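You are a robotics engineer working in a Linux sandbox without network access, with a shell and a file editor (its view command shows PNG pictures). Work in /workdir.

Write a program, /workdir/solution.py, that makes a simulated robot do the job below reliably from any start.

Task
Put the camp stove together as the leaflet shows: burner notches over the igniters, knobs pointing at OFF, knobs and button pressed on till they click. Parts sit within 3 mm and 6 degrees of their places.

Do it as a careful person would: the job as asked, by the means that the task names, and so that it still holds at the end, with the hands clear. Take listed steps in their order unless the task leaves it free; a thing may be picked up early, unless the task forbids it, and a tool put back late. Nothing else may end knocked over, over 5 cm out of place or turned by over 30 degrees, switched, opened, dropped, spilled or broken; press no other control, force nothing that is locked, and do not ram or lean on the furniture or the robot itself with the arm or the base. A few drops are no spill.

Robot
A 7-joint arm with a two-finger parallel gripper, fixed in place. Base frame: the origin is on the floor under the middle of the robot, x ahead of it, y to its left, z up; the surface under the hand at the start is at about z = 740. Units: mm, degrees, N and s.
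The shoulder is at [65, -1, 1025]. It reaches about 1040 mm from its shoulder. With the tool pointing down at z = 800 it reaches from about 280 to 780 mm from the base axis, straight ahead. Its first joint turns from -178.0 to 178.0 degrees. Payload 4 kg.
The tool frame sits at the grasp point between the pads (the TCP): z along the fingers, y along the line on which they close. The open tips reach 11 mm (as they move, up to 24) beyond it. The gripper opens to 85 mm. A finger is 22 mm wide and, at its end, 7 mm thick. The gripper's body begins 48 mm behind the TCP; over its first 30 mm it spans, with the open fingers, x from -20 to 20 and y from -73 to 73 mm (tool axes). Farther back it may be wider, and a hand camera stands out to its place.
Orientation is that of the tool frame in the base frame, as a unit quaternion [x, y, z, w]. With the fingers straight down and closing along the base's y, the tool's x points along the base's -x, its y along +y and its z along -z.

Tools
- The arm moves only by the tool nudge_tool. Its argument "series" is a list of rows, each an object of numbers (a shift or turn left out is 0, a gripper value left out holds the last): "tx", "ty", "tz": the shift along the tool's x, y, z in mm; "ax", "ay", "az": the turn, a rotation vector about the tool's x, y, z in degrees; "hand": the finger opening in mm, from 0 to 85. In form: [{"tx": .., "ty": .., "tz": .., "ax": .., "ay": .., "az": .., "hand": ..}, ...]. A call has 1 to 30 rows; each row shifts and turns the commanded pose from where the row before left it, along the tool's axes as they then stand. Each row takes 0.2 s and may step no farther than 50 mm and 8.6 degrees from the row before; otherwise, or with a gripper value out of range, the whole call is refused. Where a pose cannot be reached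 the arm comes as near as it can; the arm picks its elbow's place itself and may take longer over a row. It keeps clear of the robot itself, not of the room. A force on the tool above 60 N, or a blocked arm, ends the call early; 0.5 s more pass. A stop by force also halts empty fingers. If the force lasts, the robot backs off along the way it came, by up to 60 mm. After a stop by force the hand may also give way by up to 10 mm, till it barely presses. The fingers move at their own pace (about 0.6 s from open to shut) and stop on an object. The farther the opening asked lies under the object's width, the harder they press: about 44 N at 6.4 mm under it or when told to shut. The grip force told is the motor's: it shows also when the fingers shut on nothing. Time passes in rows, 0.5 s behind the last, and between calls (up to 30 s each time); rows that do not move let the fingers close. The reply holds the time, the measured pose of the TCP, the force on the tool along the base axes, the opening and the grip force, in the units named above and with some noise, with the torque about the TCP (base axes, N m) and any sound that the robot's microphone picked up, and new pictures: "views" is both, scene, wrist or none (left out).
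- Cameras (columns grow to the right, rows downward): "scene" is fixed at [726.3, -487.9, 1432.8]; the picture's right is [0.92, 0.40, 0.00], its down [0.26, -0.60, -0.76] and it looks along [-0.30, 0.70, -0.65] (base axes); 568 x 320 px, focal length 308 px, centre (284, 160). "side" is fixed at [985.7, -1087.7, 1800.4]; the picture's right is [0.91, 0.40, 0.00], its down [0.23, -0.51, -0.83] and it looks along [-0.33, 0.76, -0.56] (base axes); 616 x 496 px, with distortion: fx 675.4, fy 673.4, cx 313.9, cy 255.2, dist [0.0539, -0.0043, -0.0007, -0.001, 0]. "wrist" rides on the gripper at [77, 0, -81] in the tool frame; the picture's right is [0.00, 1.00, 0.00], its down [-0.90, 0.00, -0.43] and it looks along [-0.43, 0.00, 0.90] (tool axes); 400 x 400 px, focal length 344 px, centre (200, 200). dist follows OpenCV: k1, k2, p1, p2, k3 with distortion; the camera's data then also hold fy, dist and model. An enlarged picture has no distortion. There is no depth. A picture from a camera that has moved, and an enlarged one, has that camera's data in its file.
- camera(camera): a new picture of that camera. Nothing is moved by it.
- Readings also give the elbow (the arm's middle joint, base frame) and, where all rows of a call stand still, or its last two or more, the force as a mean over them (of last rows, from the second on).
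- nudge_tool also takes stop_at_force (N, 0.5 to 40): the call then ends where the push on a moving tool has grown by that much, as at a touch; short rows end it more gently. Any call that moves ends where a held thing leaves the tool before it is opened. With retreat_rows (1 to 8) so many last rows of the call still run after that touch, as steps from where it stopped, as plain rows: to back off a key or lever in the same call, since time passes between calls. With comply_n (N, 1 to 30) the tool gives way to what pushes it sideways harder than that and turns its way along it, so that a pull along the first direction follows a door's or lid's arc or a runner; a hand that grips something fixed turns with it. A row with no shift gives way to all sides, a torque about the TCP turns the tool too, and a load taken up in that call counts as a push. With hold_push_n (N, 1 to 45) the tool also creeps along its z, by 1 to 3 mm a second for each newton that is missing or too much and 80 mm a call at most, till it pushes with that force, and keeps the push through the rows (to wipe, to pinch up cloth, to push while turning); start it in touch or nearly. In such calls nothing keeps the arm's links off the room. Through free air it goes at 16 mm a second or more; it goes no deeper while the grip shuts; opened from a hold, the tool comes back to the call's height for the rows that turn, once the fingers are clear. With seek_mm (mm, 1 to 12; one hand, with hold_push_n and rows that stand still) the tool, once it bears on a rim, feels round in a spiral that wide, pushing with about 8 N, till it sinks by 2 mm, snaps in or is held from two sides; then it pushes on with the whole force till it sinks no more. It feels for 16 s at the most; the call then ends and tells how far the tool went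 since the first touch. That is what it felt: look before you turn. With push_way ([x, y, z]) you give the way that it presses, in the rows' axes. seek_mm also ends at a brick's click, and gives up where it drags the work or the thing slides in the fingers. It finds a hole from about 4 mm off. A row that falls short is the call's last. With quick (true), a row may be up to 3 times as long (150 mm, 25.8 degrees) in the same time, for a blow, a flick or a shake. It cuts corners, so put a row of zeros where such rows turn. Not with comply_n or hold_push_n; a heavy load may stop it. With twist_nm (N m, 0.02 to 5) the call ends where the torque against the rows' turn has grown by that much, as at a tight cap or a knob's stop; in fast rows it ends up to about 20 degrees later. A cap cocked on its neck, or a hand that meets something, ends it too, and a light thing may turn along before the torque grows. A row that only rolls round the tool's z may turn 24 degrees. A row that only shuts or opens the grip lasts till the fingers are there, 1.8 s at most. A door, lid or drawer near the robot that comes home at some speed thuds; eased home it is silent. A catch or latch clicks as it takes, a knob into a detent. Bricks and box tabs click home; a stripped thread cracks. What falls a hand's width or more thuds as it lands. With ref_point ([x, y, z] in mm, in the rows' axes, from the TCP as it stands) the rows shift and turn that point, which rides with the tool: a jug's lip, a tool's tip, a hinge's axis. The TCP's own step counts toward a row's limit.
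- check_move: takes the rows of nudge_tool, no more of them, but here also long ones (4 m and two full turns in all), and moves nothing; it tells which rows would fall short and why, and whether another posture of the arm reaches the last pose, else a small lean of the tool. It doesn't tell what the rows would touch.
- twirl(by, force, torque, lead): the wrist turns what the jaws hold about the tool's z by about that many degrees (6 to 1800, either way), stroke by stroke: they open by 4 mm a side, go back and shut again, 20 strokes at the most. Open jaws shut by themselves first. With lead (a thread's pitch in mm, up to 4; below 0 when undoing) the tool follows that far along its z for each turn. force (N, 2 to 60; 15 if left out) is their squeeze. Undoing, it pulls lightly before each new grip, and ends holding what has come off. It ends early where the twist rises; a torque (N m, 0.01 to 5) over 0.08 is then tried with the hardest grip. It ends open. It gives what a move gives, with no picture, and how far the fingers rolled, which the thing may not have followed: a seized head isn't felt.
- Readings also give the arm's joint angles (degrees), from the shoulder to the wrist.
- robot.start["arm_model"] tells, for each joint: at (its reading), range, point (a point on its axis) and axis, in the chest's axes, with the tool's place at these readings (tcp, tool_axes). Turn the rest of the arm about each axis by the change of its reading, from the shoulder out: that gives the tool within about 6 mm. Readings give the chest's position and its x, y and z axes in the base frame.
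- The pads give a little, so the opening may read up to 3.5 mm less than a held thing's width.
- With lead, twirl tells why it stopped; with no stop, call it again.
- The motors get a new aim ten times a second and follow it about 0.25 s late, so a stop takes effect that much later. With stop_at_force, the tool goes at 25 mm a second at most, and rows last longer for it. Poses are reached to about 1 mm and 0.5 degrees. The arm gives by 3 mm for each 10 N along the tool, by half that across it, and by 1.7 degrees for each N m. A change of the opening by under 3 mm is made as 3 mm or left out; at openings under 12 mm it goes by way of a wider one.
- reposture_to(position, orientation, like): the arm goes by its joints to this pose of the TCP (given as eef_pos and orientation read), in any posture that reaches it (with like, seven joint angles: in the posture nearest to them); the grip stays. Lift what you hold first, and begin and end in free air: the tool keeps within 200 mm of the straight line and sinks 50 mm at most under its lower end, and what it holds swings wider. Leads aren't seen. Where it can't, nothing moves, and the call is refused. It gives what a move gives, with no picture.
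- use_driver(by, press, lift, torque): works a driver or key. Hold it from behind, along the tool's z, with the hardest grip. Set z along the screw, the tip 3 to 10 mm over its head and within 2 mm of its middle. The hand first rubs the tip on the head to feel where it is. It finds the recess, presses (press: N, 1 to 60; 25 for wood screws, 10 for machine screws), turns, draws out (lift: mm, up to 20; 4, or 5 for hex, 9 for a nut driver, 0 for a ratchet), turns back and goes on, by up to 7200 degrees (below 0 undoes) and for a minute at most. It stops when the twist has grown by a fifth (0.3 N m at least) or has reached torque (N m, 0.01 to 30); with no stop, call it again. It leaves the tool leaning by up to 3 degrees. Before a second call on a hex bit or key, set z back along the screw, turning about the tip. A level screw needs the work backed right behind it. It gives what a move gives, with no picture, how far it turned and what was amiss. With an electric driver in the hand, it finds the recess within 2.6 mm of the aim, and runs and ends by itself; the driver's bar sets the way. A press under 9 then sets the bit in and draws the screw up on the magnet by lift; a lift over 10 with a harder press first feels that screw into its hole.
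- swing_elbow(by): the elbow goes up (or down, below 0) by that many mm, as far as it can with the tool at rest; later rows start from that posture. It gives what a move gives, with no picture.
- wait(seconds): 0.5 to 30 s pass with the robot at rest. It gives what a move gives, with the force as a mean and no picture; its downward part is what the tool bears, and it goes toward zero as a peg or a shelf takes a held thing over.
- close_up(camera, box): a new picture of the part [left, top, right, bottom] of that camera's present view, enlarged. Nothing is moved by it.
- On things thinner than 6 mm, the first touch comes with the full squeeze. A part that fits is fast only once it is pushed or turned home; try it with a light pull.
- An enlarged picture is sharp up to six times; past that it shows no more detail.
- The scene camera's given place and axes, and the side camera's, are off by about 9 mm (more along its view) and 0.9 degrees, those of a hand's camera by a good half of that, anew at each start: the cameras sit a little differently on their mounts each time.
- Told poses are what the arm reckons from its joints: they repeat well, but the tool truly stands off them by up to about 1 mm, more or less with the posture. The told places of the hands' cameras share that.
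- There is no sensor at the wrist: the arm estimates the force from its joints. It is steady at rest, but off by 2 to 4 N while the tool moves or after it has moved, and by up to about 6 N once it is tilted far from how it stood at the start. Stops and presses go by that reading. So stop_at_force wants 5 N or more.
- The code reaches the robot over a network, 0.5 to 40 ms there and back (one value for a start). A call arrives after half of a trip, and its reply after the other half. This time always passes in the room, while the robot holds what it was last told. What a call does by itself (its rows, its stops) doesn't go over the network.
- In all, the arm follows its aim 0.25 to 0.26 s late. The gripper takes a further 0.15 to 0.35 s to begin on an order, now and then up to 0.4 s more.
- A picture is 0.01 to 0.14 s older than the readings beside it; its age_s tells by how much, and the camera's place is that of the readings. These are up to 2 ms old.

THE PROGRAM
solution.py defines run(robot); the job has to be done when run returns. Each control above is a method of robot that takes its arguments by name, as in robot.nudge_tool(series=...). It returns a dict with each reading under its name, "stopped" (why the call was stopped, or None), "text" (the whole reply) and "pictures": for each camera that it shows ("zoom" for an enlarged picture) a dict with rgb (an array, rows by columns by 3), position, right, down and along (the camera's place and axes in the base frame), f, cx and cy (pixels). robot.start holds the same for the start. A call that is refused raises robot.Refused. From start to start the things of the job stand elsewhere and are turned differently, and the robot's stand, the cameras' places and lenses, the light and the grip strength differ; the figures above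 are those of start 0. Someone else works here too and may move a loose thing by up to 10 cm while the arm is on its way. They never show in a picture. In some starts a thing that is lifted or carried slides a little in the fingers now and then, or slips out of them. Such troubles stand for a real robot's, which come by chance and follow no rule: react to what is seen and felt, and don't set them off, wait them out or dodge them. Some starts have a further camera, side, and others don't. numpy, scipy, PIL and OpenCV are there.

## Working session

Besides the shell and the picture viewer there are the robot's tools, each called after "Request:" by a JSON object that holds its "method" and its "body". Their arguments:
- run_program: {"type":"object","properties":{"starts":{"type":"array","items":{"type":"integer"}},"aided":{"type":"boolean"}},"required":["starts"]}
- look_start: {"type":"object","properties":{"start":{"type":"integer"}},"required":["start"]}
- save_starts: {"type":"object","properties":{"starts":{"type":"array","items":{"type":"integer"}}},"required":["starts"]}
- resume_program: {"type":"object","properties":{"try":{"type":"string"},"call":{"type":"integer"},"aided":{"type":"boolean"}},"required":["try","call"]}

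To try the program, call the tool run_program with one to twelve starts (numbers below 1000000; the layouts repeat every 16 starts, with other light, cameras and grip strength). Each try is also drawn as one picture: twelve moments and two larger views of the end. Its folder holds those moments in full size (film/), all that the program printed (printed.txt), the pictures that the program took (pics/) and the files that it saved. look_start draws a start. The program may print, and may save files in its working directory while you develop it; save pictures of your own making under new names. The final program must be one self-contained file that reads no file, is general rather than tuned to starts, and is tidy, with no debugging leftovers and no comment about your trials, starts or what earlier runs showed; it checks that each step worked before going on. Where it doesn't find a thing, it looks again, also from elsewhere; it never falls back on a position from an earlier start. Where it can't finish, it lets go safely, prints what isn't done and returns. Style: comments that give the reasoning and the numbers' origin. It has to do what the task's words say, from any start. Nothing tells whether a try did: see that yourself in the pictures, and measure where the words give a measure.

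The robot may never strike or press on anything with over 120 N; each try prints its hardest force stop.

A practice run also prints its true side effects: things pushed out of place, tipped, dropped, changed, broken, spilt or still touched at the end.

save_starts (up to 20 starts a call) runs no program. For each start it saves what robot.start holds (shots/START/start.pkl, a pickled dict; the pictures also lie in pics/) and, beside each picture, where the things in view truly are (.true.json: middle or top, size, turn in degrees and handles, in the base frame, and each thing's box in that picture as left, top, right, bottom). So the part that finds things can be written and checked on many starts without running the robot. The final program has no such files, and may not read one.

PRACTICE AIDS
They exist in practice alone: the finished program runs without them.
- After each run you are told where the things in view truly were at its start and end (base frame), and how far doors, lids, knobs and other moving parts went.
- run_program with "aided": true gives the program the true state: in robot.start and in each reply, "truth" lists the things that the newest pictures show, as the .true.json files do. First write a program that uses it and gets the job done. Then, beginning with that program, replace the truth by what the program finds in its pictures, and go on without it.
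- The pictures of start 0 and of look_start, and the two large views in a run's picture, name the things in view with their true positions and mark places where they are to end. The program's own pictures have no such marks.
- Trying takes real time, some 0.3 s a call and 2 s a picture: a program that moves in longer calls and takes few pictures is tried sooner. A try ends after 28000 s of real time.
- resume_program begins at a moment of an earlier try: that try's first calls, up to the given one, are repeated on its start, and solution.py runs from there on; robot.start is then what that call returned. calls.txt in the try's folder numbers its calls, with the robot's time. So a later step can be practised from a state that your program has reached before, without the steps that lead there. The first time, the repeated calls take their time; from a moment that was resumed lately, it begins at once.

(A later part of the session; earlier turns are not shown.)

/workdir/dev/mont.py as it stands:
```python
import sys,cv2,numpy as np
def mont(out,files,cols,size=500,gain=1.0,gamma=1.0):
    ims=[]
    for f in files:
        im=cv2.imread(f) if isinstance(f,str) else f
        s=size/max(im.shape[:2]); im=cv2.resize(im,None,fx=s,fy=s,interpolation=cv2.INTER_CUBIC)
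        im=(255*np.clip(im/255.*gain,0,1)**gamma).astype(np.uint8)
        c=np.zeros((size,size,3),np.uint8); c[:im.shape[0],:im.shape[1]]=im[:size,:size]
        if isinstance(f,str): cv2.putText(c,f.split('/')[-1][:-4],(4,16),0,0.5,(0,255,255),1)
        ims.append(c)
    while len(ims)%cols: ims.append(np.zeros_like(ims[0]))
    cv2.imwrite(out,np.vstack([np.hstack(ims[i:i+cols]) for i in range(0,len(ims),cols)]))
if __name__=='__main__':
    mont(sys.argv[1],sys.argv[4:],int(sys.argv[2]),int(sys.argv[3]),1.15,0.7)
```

```bash
cd /workdir; cat runs/010_start0/log.txt | cut -c1-260 | sed -n 14,400p
```

```text
        move travel 215 miss [ 0.13 -0.17  1.09] [-0.14 -0.16 -0.  ]
  prepare t=49.2 stove [461.57 394.9  739.98] [ -0.01   0.04 -43.34] mount [-3.87  1.37 -1.27] [ 0.28 -0.11  0.07] parts 11
        move travel 863 miss [-0.75  0.1   1.47] [-0.55 -0.23  0.21]
      fit 5 inspect q=0.89 n=700 spread=[0.03 0.03 0.1  0.05 0.05 5.  ]
  inspect t=55.3 True [-21.78 586.36 740.35] [ 0.  0. -0.]
  locate t=55.3 ===== large drip bowl [-21.78 586.36 740.35] [ 0.  0. -0.]
        move travel 67 miss [-0.19 -0.75 -0.52] [ 0.08 -0.14 -0.35]
        move travel 90 miss [-0.07  1.26  0.67] [-0.03 -0.11  0.13]
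      fit 6 inspect q=0.89 n=330 spread=[0.04 0.04 0.09 0.04 0.04 5.  ]
  inspect t=64.2 True [-21.48 587.28 740.35] [ 0.  0. -0.]
        move take 28 miss [ 0.22 -0.85  0.07] [ 0.05 -0.25  0.13]
        move settle 1 miss [-0.44  0.22 -0.83] [-0.27  0.31 -0.35]
        move settle 1 miss [-0.56  0.41  0.07] [-0.06 -0.22  0.13]
        move settle 1 miss [ 0.14 -0.57  0.17] [-0.03 -0.11  0.13]
      nudge t=69.3 {'stop_at_force': 8.0} pos=[-53.9, 529.5, 783.8] F=[0.3, -0.9, 0.7] w=16.0 gf=0.1 stopped=None [] 
        move settle 1 miss [-0.05 -0.11  0.17] [-0.03 -0.11 -0.46]
        move settle 0 miss [-0.19 -0.15  0.17] [-0.03 -0.11  0.13]
      nudge t=72.7 {} pos=[-54.4, 530.0, 784.8] F=[0.3, 0.1, 0.8] w=3.6 gf=40.0 stopped=None [('mean force', [0.1, -0.27, 0.34])] 
  take t=72.7 tilt 0 miss [ 0.13  0.01 -0.73] [-0.03 -0.11  0.13] q=[102.6, 47.7, 1.0, 85.1, -1.2, 47.1, -131.2]
        move bring 103 miss [-0.14 -0.04  0.43] [-0.22  0.06  0.  ]
        move bring 406 miss [ 0.04  0.79 -1.25] [0.41 0.17 0.02]
      fit 7 measure_held q=0.88 n=203 spread=[2.27 0.04 0.21 0.11 0.11 1.97]
  measure_held t=77.8 change [-0.19  1.01  2.51][-2.7   0.19 -0.12] F=[0.2, -0.9, -1.8] w=4.0
      fit 8 fit_stove q=0.91 n=162 spread=[0.12 0.09 0.24 0.06 0.08 0.04]
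  bring t=77.8 stove change [0.23 0.81 0.17] [-0.11 -0.1   0.03] q=[58.2, 38.1, 0.9, 81.9, -0.6, 59.7, -85.7]
        move seat 41 miss [-0.21 -0.24  0.11] [-0.22  0.04 -0.07]
        move seat 15 miss [-0.39 -0.36  0.28] [-0.33  0.07 -0.07]
      fit 9 measure_held q=0.88 n=204 spread=[2.27 0.05 0.21 0.1  0.14 1.96]
  measure_held t=80.4 change [-0.03  0.06  0.18][-0.14 -0.01 -0.01] F=[-0.5, -1.1, -0.5] w=4.0
        move seat 1 miss [ 0.51 -0.03 -0.22] [ 0.09 -0.08 -0.08]
        move settle 1 miss [-0.27 -0.61  0.21] [ 0.09 -0.08 -0.19]
        move settle 1 miss [ 0.24  0.11 -0.43] [-0.13 -0.01  0.39]
        move settle 1 miss [-0.17  1.06  0.53] [ 0.31 -0.13 -0.08]
      nudge t=88.7 {'stop_at_force': 8.0} pos=[380.3, 432.9, 838.4] F=[-0.4, -1.0, 1.4] w=3.6 gf=40.7 stopped=stopped in row 19: the force on the tool changed by as much as was asked; the commanded pose now lies on the row's line, as far along as the tool got 
  seat t=88.7 part in goal [0.61 0.53 0.99] [-0.09 -0.28  0.07]
      nudge t=90.1 {} pos=[380.3, 432.9, 838.4] F=[-0.7, -0.9, 0.9] w=10.7 gf=0.2 stopped=None [('mean force', [-0.66, -0.84, 0.79])] 
        move release 40 miss [-0.29 -0.75 -0.06] [ 0. -0.  0.]
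  release t=91.6 
        move travel 35 miss [-0.12  0.4  -0.17] [ 0. -0.  0.]
        move travel 109 miss [-0.09 -0.76  0.31] [-0.12  0.02 -0.03]
      fit 10 fit_stove q=0.95 n=583 spread=[0.09 0.11 0.17 0.08 0.08 0.04]
      fit 11 verify q=0.96 n=526 spread=[0.08 0.08 0.09 0.51 0.51 5.  ]
  verify t=94.1 [-0.04  1.19  0.71] [-0.73 -0.24 -0.  ] (np.float64(0.9562737642585551), np.float64(0.9536878216123499)) stove change [ 0.02 -0.92  0.11] [-0.03 -0.04 -0.06]
        move travel 584 miss [0.31 0.38 1.57] [-0.18 -0.18  0.28]
      fit 12 inspect q=0.97 n=582 spread=[0.03 0.02 0.1  0.05 0.05 5.  ]
  inspect t=97.8 True [628.67 -49.01 740.95] [ 0.  0. -0.]
  locate t=97.8 ===== small drip bowl [628.67 -49.01 740.95] [ 0.  0. -0.]
        move travel 57 miss [0.82 0.04 0.16] [-0.   -0.11 -0.12]
        move travel 89 miss [-0.88 -0.06  0.18] [-0.   -0.11 -0.12]
      fit 13 inspect q=0.84 n=309 spread=[0.04 0.04 0.08 0.04 0.04 5.  ]
  inspect t=106.3 True [628.81 -49.11 740.95] [ 0.  0. -0.]
        move take 28 miss [-0.12  0.44 -0.42] [-0.   -0.11 -0.12]
        move settle 1 miss [-0.02  0.44 -0.72] [-0.   -0.11 -0.12]
        move settle 1 miss [ 0.38 -0.76  0.18] [-0.23  0.34  0.34]
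        move settle 1 miss [ 0.08 -0.06  0.18] [ 0.34  0.23 -0.12]
      nudge t=111.4 {'stop_at_force': 8.0} pos=[628.9, 7.1, 784.6] F=[-0.5, -0.7, 1.4] w=16.8 gf=0.0 stopped=None [] 
        move settle 0 miss [-0.12 -0.16  0.18] [-0.34 -0.11 -0.12]
        move settle 0 miss [-0.12 -0.16  0.08] [-0.23  0.34  0.46]
        move settle 0 miss [0.28 1.14 0.08] [ 0.34  0.11 -0.12]
      nudge t=116.1 {} pos=[629.1, 5.9, 784.5] F=[-0.6, -0.1, -0.1] w=3.1 gf=39.6 stopped=None [('mean force', [-0.84, -0.1, 0.01])] 
  take t=116.1 tilt 0 miss [0.28 1.04 0.18] [ 0.11 -0.34 -0.12] q=[-1.6, 50.9, -3.8, 78.0, 3.6, 51.6, -2.9]
        move bring 103 miss [-1.   -0.2  -0.09] [ 0.23  0.   -0.  ]
        move bring 412 miss [-0.68  0.24  2.02] [-0.03  0.38 -0.09]
      fit 14 measure_held q=0.92 n=159 spread=[2.08 0.04 0.17 0.09 0.08 2.16]
  measure_held t=121.1 change [ 0.28 -0.3   1.74][ 1.62 -0.03 -0.16] F=[0.2, -1.2, -1.1] w=3.1
      fit 15 fit_stove q=0.89 n=261 spread=[0.09 0.1  0.12 0.07 0.05 0.03]
  bring t=121.1 stove change [0.1  0.26 0.04] [0.02 0.09 0.06] q=[39.0, 48.9, -4.9, 61.3, 4.0, 70.0, -41.7]
        move seat 41 miss [ 0.46  0.76 -0.25] [-0.08 -0.31 -0.3 ]
        move seat 13 miss [ 0.29 -0.45 -0.16] [-0.08 -0.09  0.27]
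      fit 16 measure_held q=0.92 n=158 spread=[2.09 0.04 0.17 0.08 0.1  2.15]
  measure_held t=123.8 change [ 0.01 -0.09  0.23][ 0.24 -0.01 -0.01] F=[-1.2, 0.0, -0.3] w=3.1
        move seat 0 miss [0.19 0.13 0.45] [ 0.15  0.13 -0.08]
      nudge t=129.1 {'stop_at_force': 8.0} pos=[559.5, 406.8, 837.6] F=[-0.5, -2.3, 3.6] w=3.1 gf=39.3 stopped=None [] 
  seat t=129.1 part in goal [0.2  1.08 0.1 ] [ 0.15 -0.13  0.08]
      nudge t=131.1 {} pos=[559.5, 406.8, 837.6] F=[0.2, -1.4, 0.3] w=10.7 gf=0.1 stopped=None [('mean force', [0.14, -1.43, 0.48])] 
        move release 40 miss [-0.19  0.03  2.  ] [0.11 0.12 0.  ]
  release t=132.6 
        move travel 38 miss [-0.28 -0.71  0.08] [ 0. -0. -0.]
        move travel 96 miss [ 0.27 -0.28 -0.4 ] [-0.02 -0.15 -0.16]
      fit 17 fit_stove q=0.93 n=496 spread=[0.09 0.11 0.18 0.08 0.08 0.04]
      fit 18 verify q=0.98 n=443 spread=[0.1  0.1  0.08 0.43 0.42 5.  ]
  verify t=135.2 [0.05 1.28 1.01] [-0.55 -0.55 -0.  ] (np.float64(0.9751693002257337), np.float64(0.9314516129032258)) stove change [-0.56 -0.87 -0.48] [-0.03  0.03 -0.09]
        move travel 442 miss [-0.39 -1.38  0.84] [-0.26  0.01  0.08]
      fit 19 inspect q=0.96 n=272 spread=[0.02 0.02 0.14 0.05 0.05 0.06]
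  inspect t=139.0 True [121.29 430.71 739.98] [ 0.    0.   39.47]
  locate t=139.0 ===== large burner head [121.29 430.71 739.98] [ 0.    0.   39.47]
        move travel 60 miss [ 1.03 -0.11  0.22] [ 0.01 -0.23 -0.23]
        move travel 112 miss [-0.2   0.19  0.23] [-0.01  0.34  0.23]
      fit 20 inspect q=0.89 n=355 spread=[0.03 0.03 0.06 0.05 0.04 0.08]
  inspect t=145.0 True [122.46 431.34 739.98] [ 0.   0.  39.4]
        move take 17 miss [ 0.45 -0.03 -0.67] [ 0.   -0.11  0.16]
        move settle 1 miss [0.62 0.29 0.43] [ 0.   -0.11  0.16]
        move settle 1 miss [-0.52 -0.5  -0.37] [ 0.   -0.11 -0.41]
        move settle 1 miss [0.32 0.26 0.53] [0.11 0.23 0.05]
      nudge t=150.9 {'stop_at_force': 8.0} pos=[121.9, 431.4, 761.1] F=[-1.3, -1.0, 1.1] w=72.0 gf=0.0 stopped=None [] 
        move settle 1 miss [0.11 0.45 0.03] [-0.11 -0.23  0.05]
        move settle 0 miss [ 0.02  0.34 -0.17] [-0.11 -0.23  0.05]
        move settle 0 miss [-0.31 -0.59 -0.07] [0.11 0.23 0.05]
      nudge t=155.2 {} pos=[122.1, 431.7, 761.6] F=[-0.2, -0.2, 0.2] w=57.5 gf=43.0 stopped=None [('mean force', [-0.21, -0.36, 0.31])] 
  take t=155.2 tilt 0 miss [-0.33 -0.39 -0.27] [-0.01  0.23  0.05] q=[70.5, 42.7, -16.6, 107.9, 21.6, 32.4, -97.0]
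        move bring 103 miss [0.99 0.18 0.04] [0.11 0.   0.  ]
        move bring 297 miss [-1.19  0.32  0.63] [-0.06  0.15 -0.06]
      fit 21 measure_held q=0.82 n=355 spread=[0.05 0.02 0.05 0.11 0.09 0.11]
  measure_held t=160.0 change [ 0.03 -1.01 -0.97][ 0.27 -0.02 -0.19] F=[-0.6, -0.8, -1.4] w=57.5
      fit 22 fit_stove q=0.97 n=139 spread=[0.1  0.15 0.19 0.06 0.06 0.06]
  bring t=160.0 stove change [1.12 1.67 0.76] [-0.06 -0.04  0.06] q=[57.7, 53.2, 1.4, 55.9, -1.0, 71.3, -135.0]
        move seat 41 miss [ 0.39 -0.1   0.1 ] [-0.16 -0.06 -0.02]
        move seat 16 miss [-0.    0.33 -0.38] [ 0.34 -0.17 -0.18]
      fit 23 measure_held q=0.83 n=355 spread=[0.05 0.02 0.05 0.1  0.08 0.11]
  measure_held t=162.6 change [ 0.02 -0.   -0.01][ 0.01  0.05 -0.02] F=[-0.7, -1.2, -0.6] w=57.5
        move seat 1 miss [-0.06  0.12  0.01] [-0.15 -0.01 -0.21]
        move settle 0 miss [-0.04  0.02  0.31] [-0.15 -0.01  0.28]
        move settle 0 miss [-0.04  0.02  0.31] [-0.22 -0.1   0.28]
        move settle 0 miss [-0.02 -0.08 -0.19] [ 0.39  0.29 -0.2 ]
      nudge t=169.1 {'stop_at_force': 8.0} pos=[411.9, 492.1, 831.4] F=[-0.8, -2.1, 5.6] w=57.5 gf=43.7 stopped=None [] 
  seat t=169.1 part in goal [-0.1   0.59  0.39] [0.24 0.01 0.21]
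      nudge t=170.9 {} pos=[411.8, 492.1, 831.5] F=[0.0, -0.9, 1.2] w=66.4 gf=0.0 stopped=None [('mean force', [0.04, -0.82, 1.17])] 
        move release 40 miss [-0.07 -0.23  3.9 ] [-0.5   0.11 -0.  ]
  release t=172.4 
        move travel 46 miss [ 0.69  0.15 -0.42] [-0.  0. -0.]
        move travel 68 miss [-0.24  0.03 -0.29] [-0.18 -0.11 -0.01]
      fit 24 fit_stove q=0.92 n=491 spread=[0.09 0.1  0.16 0.07 0.07 0.03]
      fit 25 verify q=0.95 n=272 spread=[0.19 0.13 0.12 0.43 0.61 0.11]
  verify t=175.9 [-0.36  0.34  1.02] [-1.2  -0.12  0.26] (np.float64(0.9522058823529411), np.float64(0.9163265306122449)) stove change [-1.08 -0.72 -0.27] [-0.03 -0.04 -0.04]
        move travel 298 miss [-0.45  0.42  1.01] [ 0.26 -0.2   0.16]
      fit 26 inspect q=0.96 n=213 spread=[0.02 0.02 0.2  0.05 0.05 0.08]
  inspect t=178.3 True [341.83 195.   740.27] [  -0.    -0.  -105.1]
  locate t=178.3 ===== small burner head [341.83 195.   740.27] [  -0.    -0.  -105.1]
        move travel 58 miss [ 0.43  0.54 -0.96] [-0.11 -0.33 -0.1 ]
        move travel 109 miss [-0.02 -0.55  0.62] [ 0.22  0.14 -0.03]
      fit 27 inspect q=0.94 n=280 spread=[0.05 0.04 0.08 0.05 0.05 0.09]
  inspect t=188.0 True [342.04 194.43 740.27] [  -0.     -0.   -105.03]
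        move take 17 miss [ 0.13 -0.29  0.39] [-0.17  0.14  0.13]
        move settle 1 miss [ 0.12  0.6  -0.41] [-0.12 -0.18  0.13]
        move settle 1 miss [-0.04  0.44 -0.49] [-0.12 -0.18  0.13]
        move settle 1 miss [ 0.07 -0.54  0.81] [ 0.3   0.07 -0.38]
      nudge t=193.7 {'stop_at_force': 8.0} pos=[341.3, 194.9, 765.9] F=[0.1, -0.5, 0.5] w=58.4 gf=0.1 stopped=None [] 
        move settle 1 miss [0.36 0.32 0.56] [-0.07  0.08  0.22]
        move settle 1 miss [ 0.17  0.19 -0.42] [ 0.36  0.17 -0.39]
        move settle 0 miss [ 0.22 -0.22 -0.32] [ 0.02 -0.4   0.28]
      nudge t=198.0 {} pos=[341.3, 196.2, 765.7] F=[-0.5, -1.3, 2.1] w=43.7 gf=43.1 stopped=None [('mean force', [-0.26, -1.21, 0.76])] 
  take t=198.0 tilt -8 miss [ 0.27 -0.09 -0.43] [-0.24 -0.36  0.23] q=[38.3, 36.0, -4.8, 123.5, 25.2, 25.7, 44.2]
        move bring 110 miss [-0.81 -0.12  0.77] [0.16 0.02 0.05]
        move bring 297 miss [ 0.47  0.8  -0.93] [-0.4  -0.21 -0.15]
      fit 28 measure_held q=0.91 n=274 spread=[0.06 0.02 0.07 0.12 0.1  0.13]
  measure_held t=202.5 change [-0.57 -0.31 -0.83][ 0.5  -0.    0.15] F=[-1.4, -0.4, -0.1] w=43.7
      fit 29 fit_stove q=0.83 n=152 spread=[0.13 0.16 0.25 0.06 0.08 0.07]
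  bring t=202.5 stove change [ 0.89 -1.11  0.08] [-0.07  0.08 -0.1 ] q=[23.1, 51.5, -27.2, 63.7, 30.2, 64.9, 119.5]
        move seat 40 miss [-0.35  0.01 -0.14] [ 0.46  0.23 -0.01]
        move seat 24 miss [ 0.17  0.13 -0.22] [-0.35  0.06  0.16]
      fit 30 measure_held q=0.89 n=274 spread=[0.06 0.02 0.07 0.13 0.1  0.13]
  measure_held t=205.1 change [ 0.04  0.   -0.02][-0.02  0.04 -0.02] F=[-1.1, -0.8, 0.4] w=43.7
        move seat 0 miss [ 0.23  0.23 -0.04] [ 0.19 -0.17  0.1 ]
        move settle 0 miss [ 0.33 -0.08  0.95] [ 0.16 -0.05 -0.47]
        move settle 1 miss [-1.    0.41 -0.27] [-0.36  0.1   0.14]
        move settle 1 miss [-0.   -0.45 -0.22] [ 0.19 -0.17  0.1 ]
      nudge t=211.9 {'stop_at_force': 8.0} pos=[558.4, 348.7, 835.1] F=[0.6, -1.6, 4.5] w=43.7 gf=43.6 stopped=None [] 
  seat t=211.9 part in goal [ 0.25 -0.16  0.41] [ 0.22 -0.02 -0.11]
      nudge t=213.8 {} pos=[558.3, 348.6, 835.1] F=[0.0, -1.0, 0.7] w=52.5 gf=0.0 stopped=None [('mean force', [-0.05, -0.88, 0.8])] 
        move release 40 miss [ 0.66 -0.07  2.43] [ 0.26  0.44 -0.02]
  release t=215.3 
        move travel 41 miss [0.24 0.17 0.06] [-0. -0. -0.]
        move travel 63 miss [-0.61 -0.11  0.43] [-0.06  0.16 -0.2 ]
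      fit 31 fit_stove q=0.89 n=423 spread=[0.09 0.1  0.17 0.08 0.07 0.04]
      fit 32 verify q=0.96 n=213 spread=[0.24 0.12 0.17 0.37 0.73 0.2 ]
  verify t=219.6 [-0.16 -1.1   1.64] [-1.25  0.32 -0.34] (np.float64(0.9577464788732394), np.float64(0.8912529550827423)) stove change [-0.11  0.23 -0.13] [0.08 0.12 0.15]
        move travel 366 miss [0.59 0.08 0.18] [-0.07 -0.33  0.26]
      fit 33 inspect q=1.00 n=195 spread=[0.01 0.01 0.09 0.05 0.05 5.  ]
  inspect t=225.1 True [181.26 357.94 739.91] [0. 0. 0.]
  locate t=225.1 ===== large flame cap [181.26 357.94 739.91] [0. 0. 0.]
        move travel 61 miss [0.38 0.34 0.41] [-0.09  0.3  -0.07]
        move travel 111 miss [-0.88 -0.26  0.05] [ 0.08 -0.19 -0.08]
      fit 34 inspect q=0.88 n=234 spread=[0.02 0.04 0.05 0.04 0.04 5.  ]
  inspect t=232.6 True [180.59 357.34 739.91] [0. 0. 0.]
        move take 26 miss [ 0.17 -0.09  0.31] [ 0.08 -0.19 -0.  ]
      nudge t=235.1 {'stop_at_force': 8.0} pos=[180.8, 358.9, 761.9] F=[-2.0, 0.1, 0.7] w=73.3 gf=0.0 stopped=None [] 
        move settle 0 miss [-0.1   0.01 -0.16] [-0.17  0.38 -0.07]
        move settle 0 miss [-0.14  0.51 -0.46] [0.1  0.13 0.32]
        move settle 1 miss [-0.61 -0.59  0.52] [-0.24 -0.19  0.02]
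      nudge t=239.9 {} pos=[179.6, 358.7, 761.6] F=[-1.0, -0.5, 0.1] w=58.8 gf=43.9 stopped=None [('mean force', [-1.26, -0.42, 0.14])] 
  take t=239.9 tilt -8 miss [ 0.14 -0.99  0.11] [-0.24 -0.19  0.02] q=[79.5, 40.4, 8.7, 111.9, -5.0, 35.9, 21.8]
        move bring 110 miss [-0.17  1.    0.26] [ 0. -0. -0.]
        move bring 249 miss [ 0.31 -0.01  1.3 ] [ 0.18 -0.07  0.05]
      fit 35 measure_held q=0.93 n=216 spread=[0.06 0.03 0.05 0.43 0.07 2.93]
  measure_held t=244.1 change [-0.36 -1.26 -0.9 ][ 0.07  0.05 -0.21] F=[-1.1, -1.6, -1.6] w=58.8
      fit 36 fit_stove q=0.85 n=175 spread=[0.08 0.13 0.12 0.06 0.05 0.03]
  bring t=244.1 stove change [-0.61  1.12 -0.32] [0.22 0.04 0.04] q=[59.7, 49.3, 11.0, 64.1, -3.3, 73.8, 40.7]
        move seat 41 miss [-0.12 -0.69 -0.28] [-0.11  0.12 -0.18]
        move seat 14 miss [-0.05 -0.38 -0.42] [-0.11  0.12 -0.1 ]
      fit 37 measure_held q=0.93 n=216 spread=[0.04 0.02 0.05 0.43 0.07 2.93]
  measure_held t=246.7 change [ 0.01 -0.01 -0.03][-0.01 -0.06  0.  ] F=[-0.1, -0.7, -0.7] w=58.8
        move seat 1 miss [ 0.38  1.11 -0.2 ] [-0.   -0.03  0.38]
        move settle 1 miss [-1.04 -0.73  0.09] [ 0.29 -0.18 -0.13]
        move settle 1 miss [0.36 1.01 0.3 ] [-0.27  0.06 -0.  ]
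        move settle 1 miss [ 0.39 -0.89 -0.52] [ 0.21 -0.1  -0.12]
      nudge t=252.6 {'stop_at_force': 8.0} pos=[411.6, 493.0, 845.2] F=[-1.9, -2.9, 4.5] w=58.8 gf=42.9 stopped=None [] 
  seat t=252.6 part in goal [0.24 0.19 0.25] [-0.1  -0.11  0.03]
      nudge t=254.6 {} pos=[411.6, 493.0, 845.2] F=[-0.8, -1.7, 0.3] w=67.2 gf=0.0 stopped=None [('mean force', [-0.79, -1.75, 0.37])] 
        move release 40 miss [-0.07  0.18  3.04] [-0.16  0.16  0.01]
  release t=256.1 
        move travel 31 miss [ 0.05 -0.5   0.23] [ 0.16 -0.16 -0.01]
        move travel 83 miss [-0.96  0.52  0.09] [-0.13  0.08  0.25]
      fit 38 fit_stove q=0.93 n=379 spread=[0.09 0.1  0.17 0.08 0.08 0.03]
      fit 39 verify q=1.00 n=195 spread=[0.09 0.09 0.08 0.71 0.71 5.  ]
  verify t=258.7 [-0.04  0.71  0.23] [ 0.08 -0.11  0.  ] (np.float64(1.0), np.float64(0.9287598944591029)) stove change [ 0.78 -0.69 -0.33] [ 0.04 -0.03 -0.08]
        move travel 397 miss [-0.34 -0.39  0.77] [ 0.01  0.27 -0.33]
      fit 40 inspect q=1.00 n=193 spread=[0.01 0.01 0.11 0.05 0.05 5.  ]
  inspect t=261.5 True [460.52  93.31 739.15] [0. 0. 0.]
  locate t=261.5 ===== small flame cap [460.52  93.31 739.15] [0. 0. 0.]
        move travel 61 miss [ 0.72 -0.69  0.11] [-0.1  -0.14  0.24]
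        move travel 109 miss [ 0.26  0.61 -0.27] [-0.1  -0.14  0.24]
      fit 41 inspect q=0.90 n=234 spread=[0.04 0.01 0.06 0.05 0.04 5.  ]
  inspect t=269.4 True [461.18  93.49 739.15] [0. 0. 0.]
        move take 26 miss [-0.45 -0.31  0.13] [ 0.09  0.32 -0.35]
        move settle 1 miss [ 0.87 -0.21 -0.56] [-0.1  -0.14  0.24]
        move settle 1 miss [-0.73 -0.51  0.28] [-0.14 -0.15 -0.33]
        move settle 1 miss [-0.33  0.49  0.22] [0.13 0.32 0.22]
      nudge t=274.7 {'stop_at_force': 8.0} pos=[462.7, 93.7, 763.0] F=[-1.6, -0.1, 0.0] w=58.8 gf=0.1 stopped=None [] 
        move settle 0 miss [0.46 0.19 0.11] [-0.24 -0.02 -0.21]
        move settle 1 miss [ 0.46 -0.01  0.11] [ 0.37 -0.26  0.32]
        move settle 0 miss [-0.8   0.49 -0.93] [-0.02  0.43 -0.23]
      nudge t=279.5 {} pos=[462.2, 93.0, 764.4] F=[-0.7, -0.5, -0.3] w=44.7 gf=44.4 stopped=None [('mean force', [-0.7, -0.53, -0.2])] 
  take t=279.5 tilt -8 miss [-0.7   0.49 -0.94] [-0.02  0.43 -0.23] q=[24.5, 43.2, 19.1, 105.6, -21.3, 42.5, 7.8]
        move bring 116 miss [ 1.25 -0.4   0.26] [-0.  0. -0.]
        move bring 260 miss [-0.45 -0.24  1.49] [-0.23  0.1  -0.07]
      fit 42 measure_held q=0.62 n=230 spread=[0.07 0.06 0.09 0.31 0.11 2.96]
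  measure_held t=283.7 change [-0.36  0.16 -0.95][-0.13 -3.96  0.08] F=[-0.8, -1.0, -1.6] w=44.7
      fit 43 fit_stove q=0.78 n=161 spread=[0.09 0.1  0.12 0.05 0.06 0.03]
  bring t=283.7 stove change [-0.41  1.08  1.06] [ 0.13 -0.07 -0.02] q=[44.2, 50.0, 21.2, 62.6, -20.0, 77.2, -21.5]
        move seat 39 miss [-0.25  0.08 -0.16] [ 0.   -0.22  0.19]
        move seat 18 miss [ 0.64  0.21 -0.32] [0.23 0.25 0.18]
      fit 44 measure_held q=0.61 n=230 spread=[0.08 0.08 0.1  0.22 0.11 2.97]
  measure_held t=286.1 change [ 0.24 -0.   -0.28][ 0.06  0.22 -0.01] F=[-0.6, -0.6, 0.3] w=44.7
        move seat 1 miss [-0.06  0.7   0.57] [-0.07 -0.11 -0.27]
        move settle 1 miss [-0.05 -0.6   0.17] [-0.05 -0.11  0.19]
        move settle 1 miss [ 0.04 -0.7  -0.13] [-0.05  0.    0.19]
        move settle 1 miss [ 0.51  0.22 -0.07] [-0.07  0.   -0.27]
      nudge t=292.0 {'stop_at_force': 8.0} pos=[560.7, 349.2, 848.5] F=[-0.6, -0.7, 4.4] w=44.7 gf=44.0 stopped=None [] 
  seat t=292.0 part in goal [ 0.02 -0.07 -0.17] [ 0.07 -0.    0.27]
      nudge t=294.0 {} pos=[560.6, 349.2, 848.5] F=[-1.0, -0.7, 0.8] w=53.1 gf=0.1 stopped=None [('mean force', [-1.04, -0.5, 0.81])] 
        move release 40 miss [-0.25  0.49  2.52] [ 0. -0. -0.]
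  release t=295.5 
        move travel 28 miss [ 0.18  0.51 -0.04] [ 0.11  0.   -0.  ]
        move travel 75 miss [-0.67 -0.7   0.14] [-0.03  0.05  0.06]
      fit 45 fit_stove q=0.95 n=429 spread=[0.09 0.1  0.16 0.07 0.07 0.03]
      fit 46 verify q=1.00 n=193 spread=[0.09 0.09 0.11 0.63 0.63 5.  ]
  verify t=298.4 [-0.21  0.3   0.42] [ 0.94  0.1  -0.  ] (np.float64(1.0), np.float64(0.951048951048951)) stove change [-0.74 -1.24 -0.54] [-0.07  0.01 -0.  ]
        move travel 419 miss [1.62 0.46 0.92] [-0.11 -0.05  0.13]
      fit 47 inspect q=0.92 n=676 spread=[0.04 0.04 0.11 0.05 0.05 0.04]
  inspect t=301.4 True [275.28 685.66 740.38] [ 0.    0.   37.66]
  locate t=301.4 ===== pan support [275.28 685.66 740.38] [ 0.    0.   37.66]
        move travel 58 miss [-1.   -0.07 -0.41] [ 0.06  0.28 -0.18]
        move travel 80 miss [0.27 0.15 0.9 ] [0.01 0.12 0.3 ]
      fit 48 inspect q=0.88 n=435 spread=[0.04 0.04 0.08 0.04 0.04 0.04]
  inspect t=308.0 True [275.48 685.75 740.38] [ 0.    0.   37.77]
        move take 21 miss [ 0.37 -0.03 -0.6 ] [-0.15 -0.36 -0.18]
        move settle 1 miss [ 0.14  0.3  -0.13] [ 0.03  0.12 -0.08]
      nudge t=311.9 {'stop_at_force': 8.0} pos=[268.8, 635.6, 793.1] F=[0.3, -1.0, 0.9] w=19.1 gf=0.0 stopped=None [] 
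        move settle 1 miss [ 0.84 -0.09 -0.33] [ 0.03  0.12 -0.08]
        move settle 1 miss [ 0.05  0.21 -0.24] [0.   0.13 0.33]
        move settle 0 miss [-0.59 -0.32  0.18] [-0.24 -0.26 -0.1 ]
      nudge t=316.4 {} pos=[268.8, 635.7, 793.2] F=[0.2, -0.9, -0.1] w=6.1 gf=43.0 stopped=None [('mean force', [0.17, -1.93, -0.41])] 
  take t=316.4 tilt 8 miss [-0.58 -0.32  0.08] [-0.16 -0.35 -0.09] q=[71.6, 57.2, 1.1, 61.9, -2.9, 53.4, 13.4]
        move bring 115 miss [-0.38  0.64  0.38] [-0.02 -0.32 -0.  ]
        move bring 275 miss [-0.57  0.04  1.98] [-0.03  0.43 -0.02]
      fit 49 measure_held q=0.92 n=179 spread=[0.05 0.04 0.09 0.06 0.17 0.04]
  measure_held t=320.7 change [ 0.49 -0.77 -1.26][-0.04  0.75 -0.22] F=[-0.8, -1.8, -3.4] w=6.1
      fit 50 fit_stove q=0.91 n=210 spread=[0.08 0.08 0.14 0.06 0.07 0.03]
  bring t=320.7 stove change [0.76 0.36 0.28] [ 0.08 -0.    0.02] q=[42.1, 33.7, -4.8, 87.7, -3.9, 52.8, 47.9]
        move seat 40 miss [-0.25  0.03 -0.13] [-0.09  0.24 -0.22]
        move seat 31 miss [-0.62 -0.58  0.59] [-0.12  0.07  0.35]
      fit 51 measure_held q=0.88 n=178 spread=[0.06 0.04 0.09 0.06 0.17 0.04]
  measure_held t=323.5 change [ 0.07  0.01 -0.06][-0.02  0.05 -0.  ] F=[1.1, -1.8, -3.2] w=6.1
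        move seat 1 miss [ 1.04  0.25 -0.64] [ 0.46 -0.44 -0.1 ]
        move settle 1 miss [-0.42 -0.38 -0.11] [-0.03  0.21 -0.21]
        move settle 1 miss [-0.24  0.52 -0.09] [-0.13 -0.2   0.27]
        move settle 1 miss [0.62 0.24 0.32] [ 0.21 -0.04 -0.12]
      nudge t=329.4 {'stop_at_force': 8.0} pos=[412.9, 440.7, 863.3] F=[1.3, -1.6, 3.5] w=6.1 gf=43.1 stopped=None [] 
  seat t=329.4 part in goal [0.97 0.41 1.26] [ 0.34 -0.64  0.04]
      nudge t=331.9 {} pos=[412.6, 440.6, 863.5] F=[0.6, -2.1, -0.4] w=14.1 gf=0.0 stopped=None [('mean force', [0.63, -2.14, -0.83])] 
        move release 40 miss [-0.41 -0.81  3.27] [-0.24 -0.41 -0.02]
  release t=333.4 
        move travel 14 miss [ 0.09  0.6  -0.07] [-0. -0. -0.]
        move travel 123 miss [-0.17 -0.1  -0.07] [-0.14 -0.23  0.4 ]
      fit 52 fit_stove q=0.86 n=352 spread=[0.1  0.11 0.21 0.08 0.08 0.04]
      fit 53 verify q=0.82 n=671 spread=[0.05 0.05 0.13 0.12 0.12 0.05]
  verify t=336.1 [-0.03  0.66  0.93] [0.05 0.25 0.16] (np.float64(0.8241430700447094), np.float64(0.8636363636363636)) stove change [ 0.42  0.07 -0.87] [ 0.01  0.01 -0.  ]
        move travel 439 miss [0.37 0.58 1.67] [ 0.15  0.25 -0.08]
      fit 54 inspect q=0.93 n=663 spread=[0.04 0.04 0.11 0.05 0.05 0.04]
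  inspect t=339.7 True [745.22 201.15 740.03] [ 0.    0.   57.14]
  locate t=339.7 ===== pan support [745.22 201.15 740.03] [ 0.    0.   57.14]
        move travel 67 miss [0.7  0.11 0.35] [-0.22 -0.14 -0.04]
        move travel 81 miss [-0.07 -1.08  0.01] [ 0.09  0.24 -0.15]
      fit 55 inspect q=0.04 n=394 spread=[0.24 0.45 0.44 0.05 0.05 0.39]
  inspect t=347.6 False [745.22 201.15 740.03] [ 0.    0.   57.14]
  !! take: it was no longer where it had been seen
cpu 36.81009839
```

```bash
cd /workdir; python3 dev/mont.py /tmp/m.png 5 380 $(ls runs/010_start0/fit_0{06,07,08,11,19,20,21,22,25,28,29,35,36,42,43,48,49,50,52,53}*)
```

```text
(no output)
```

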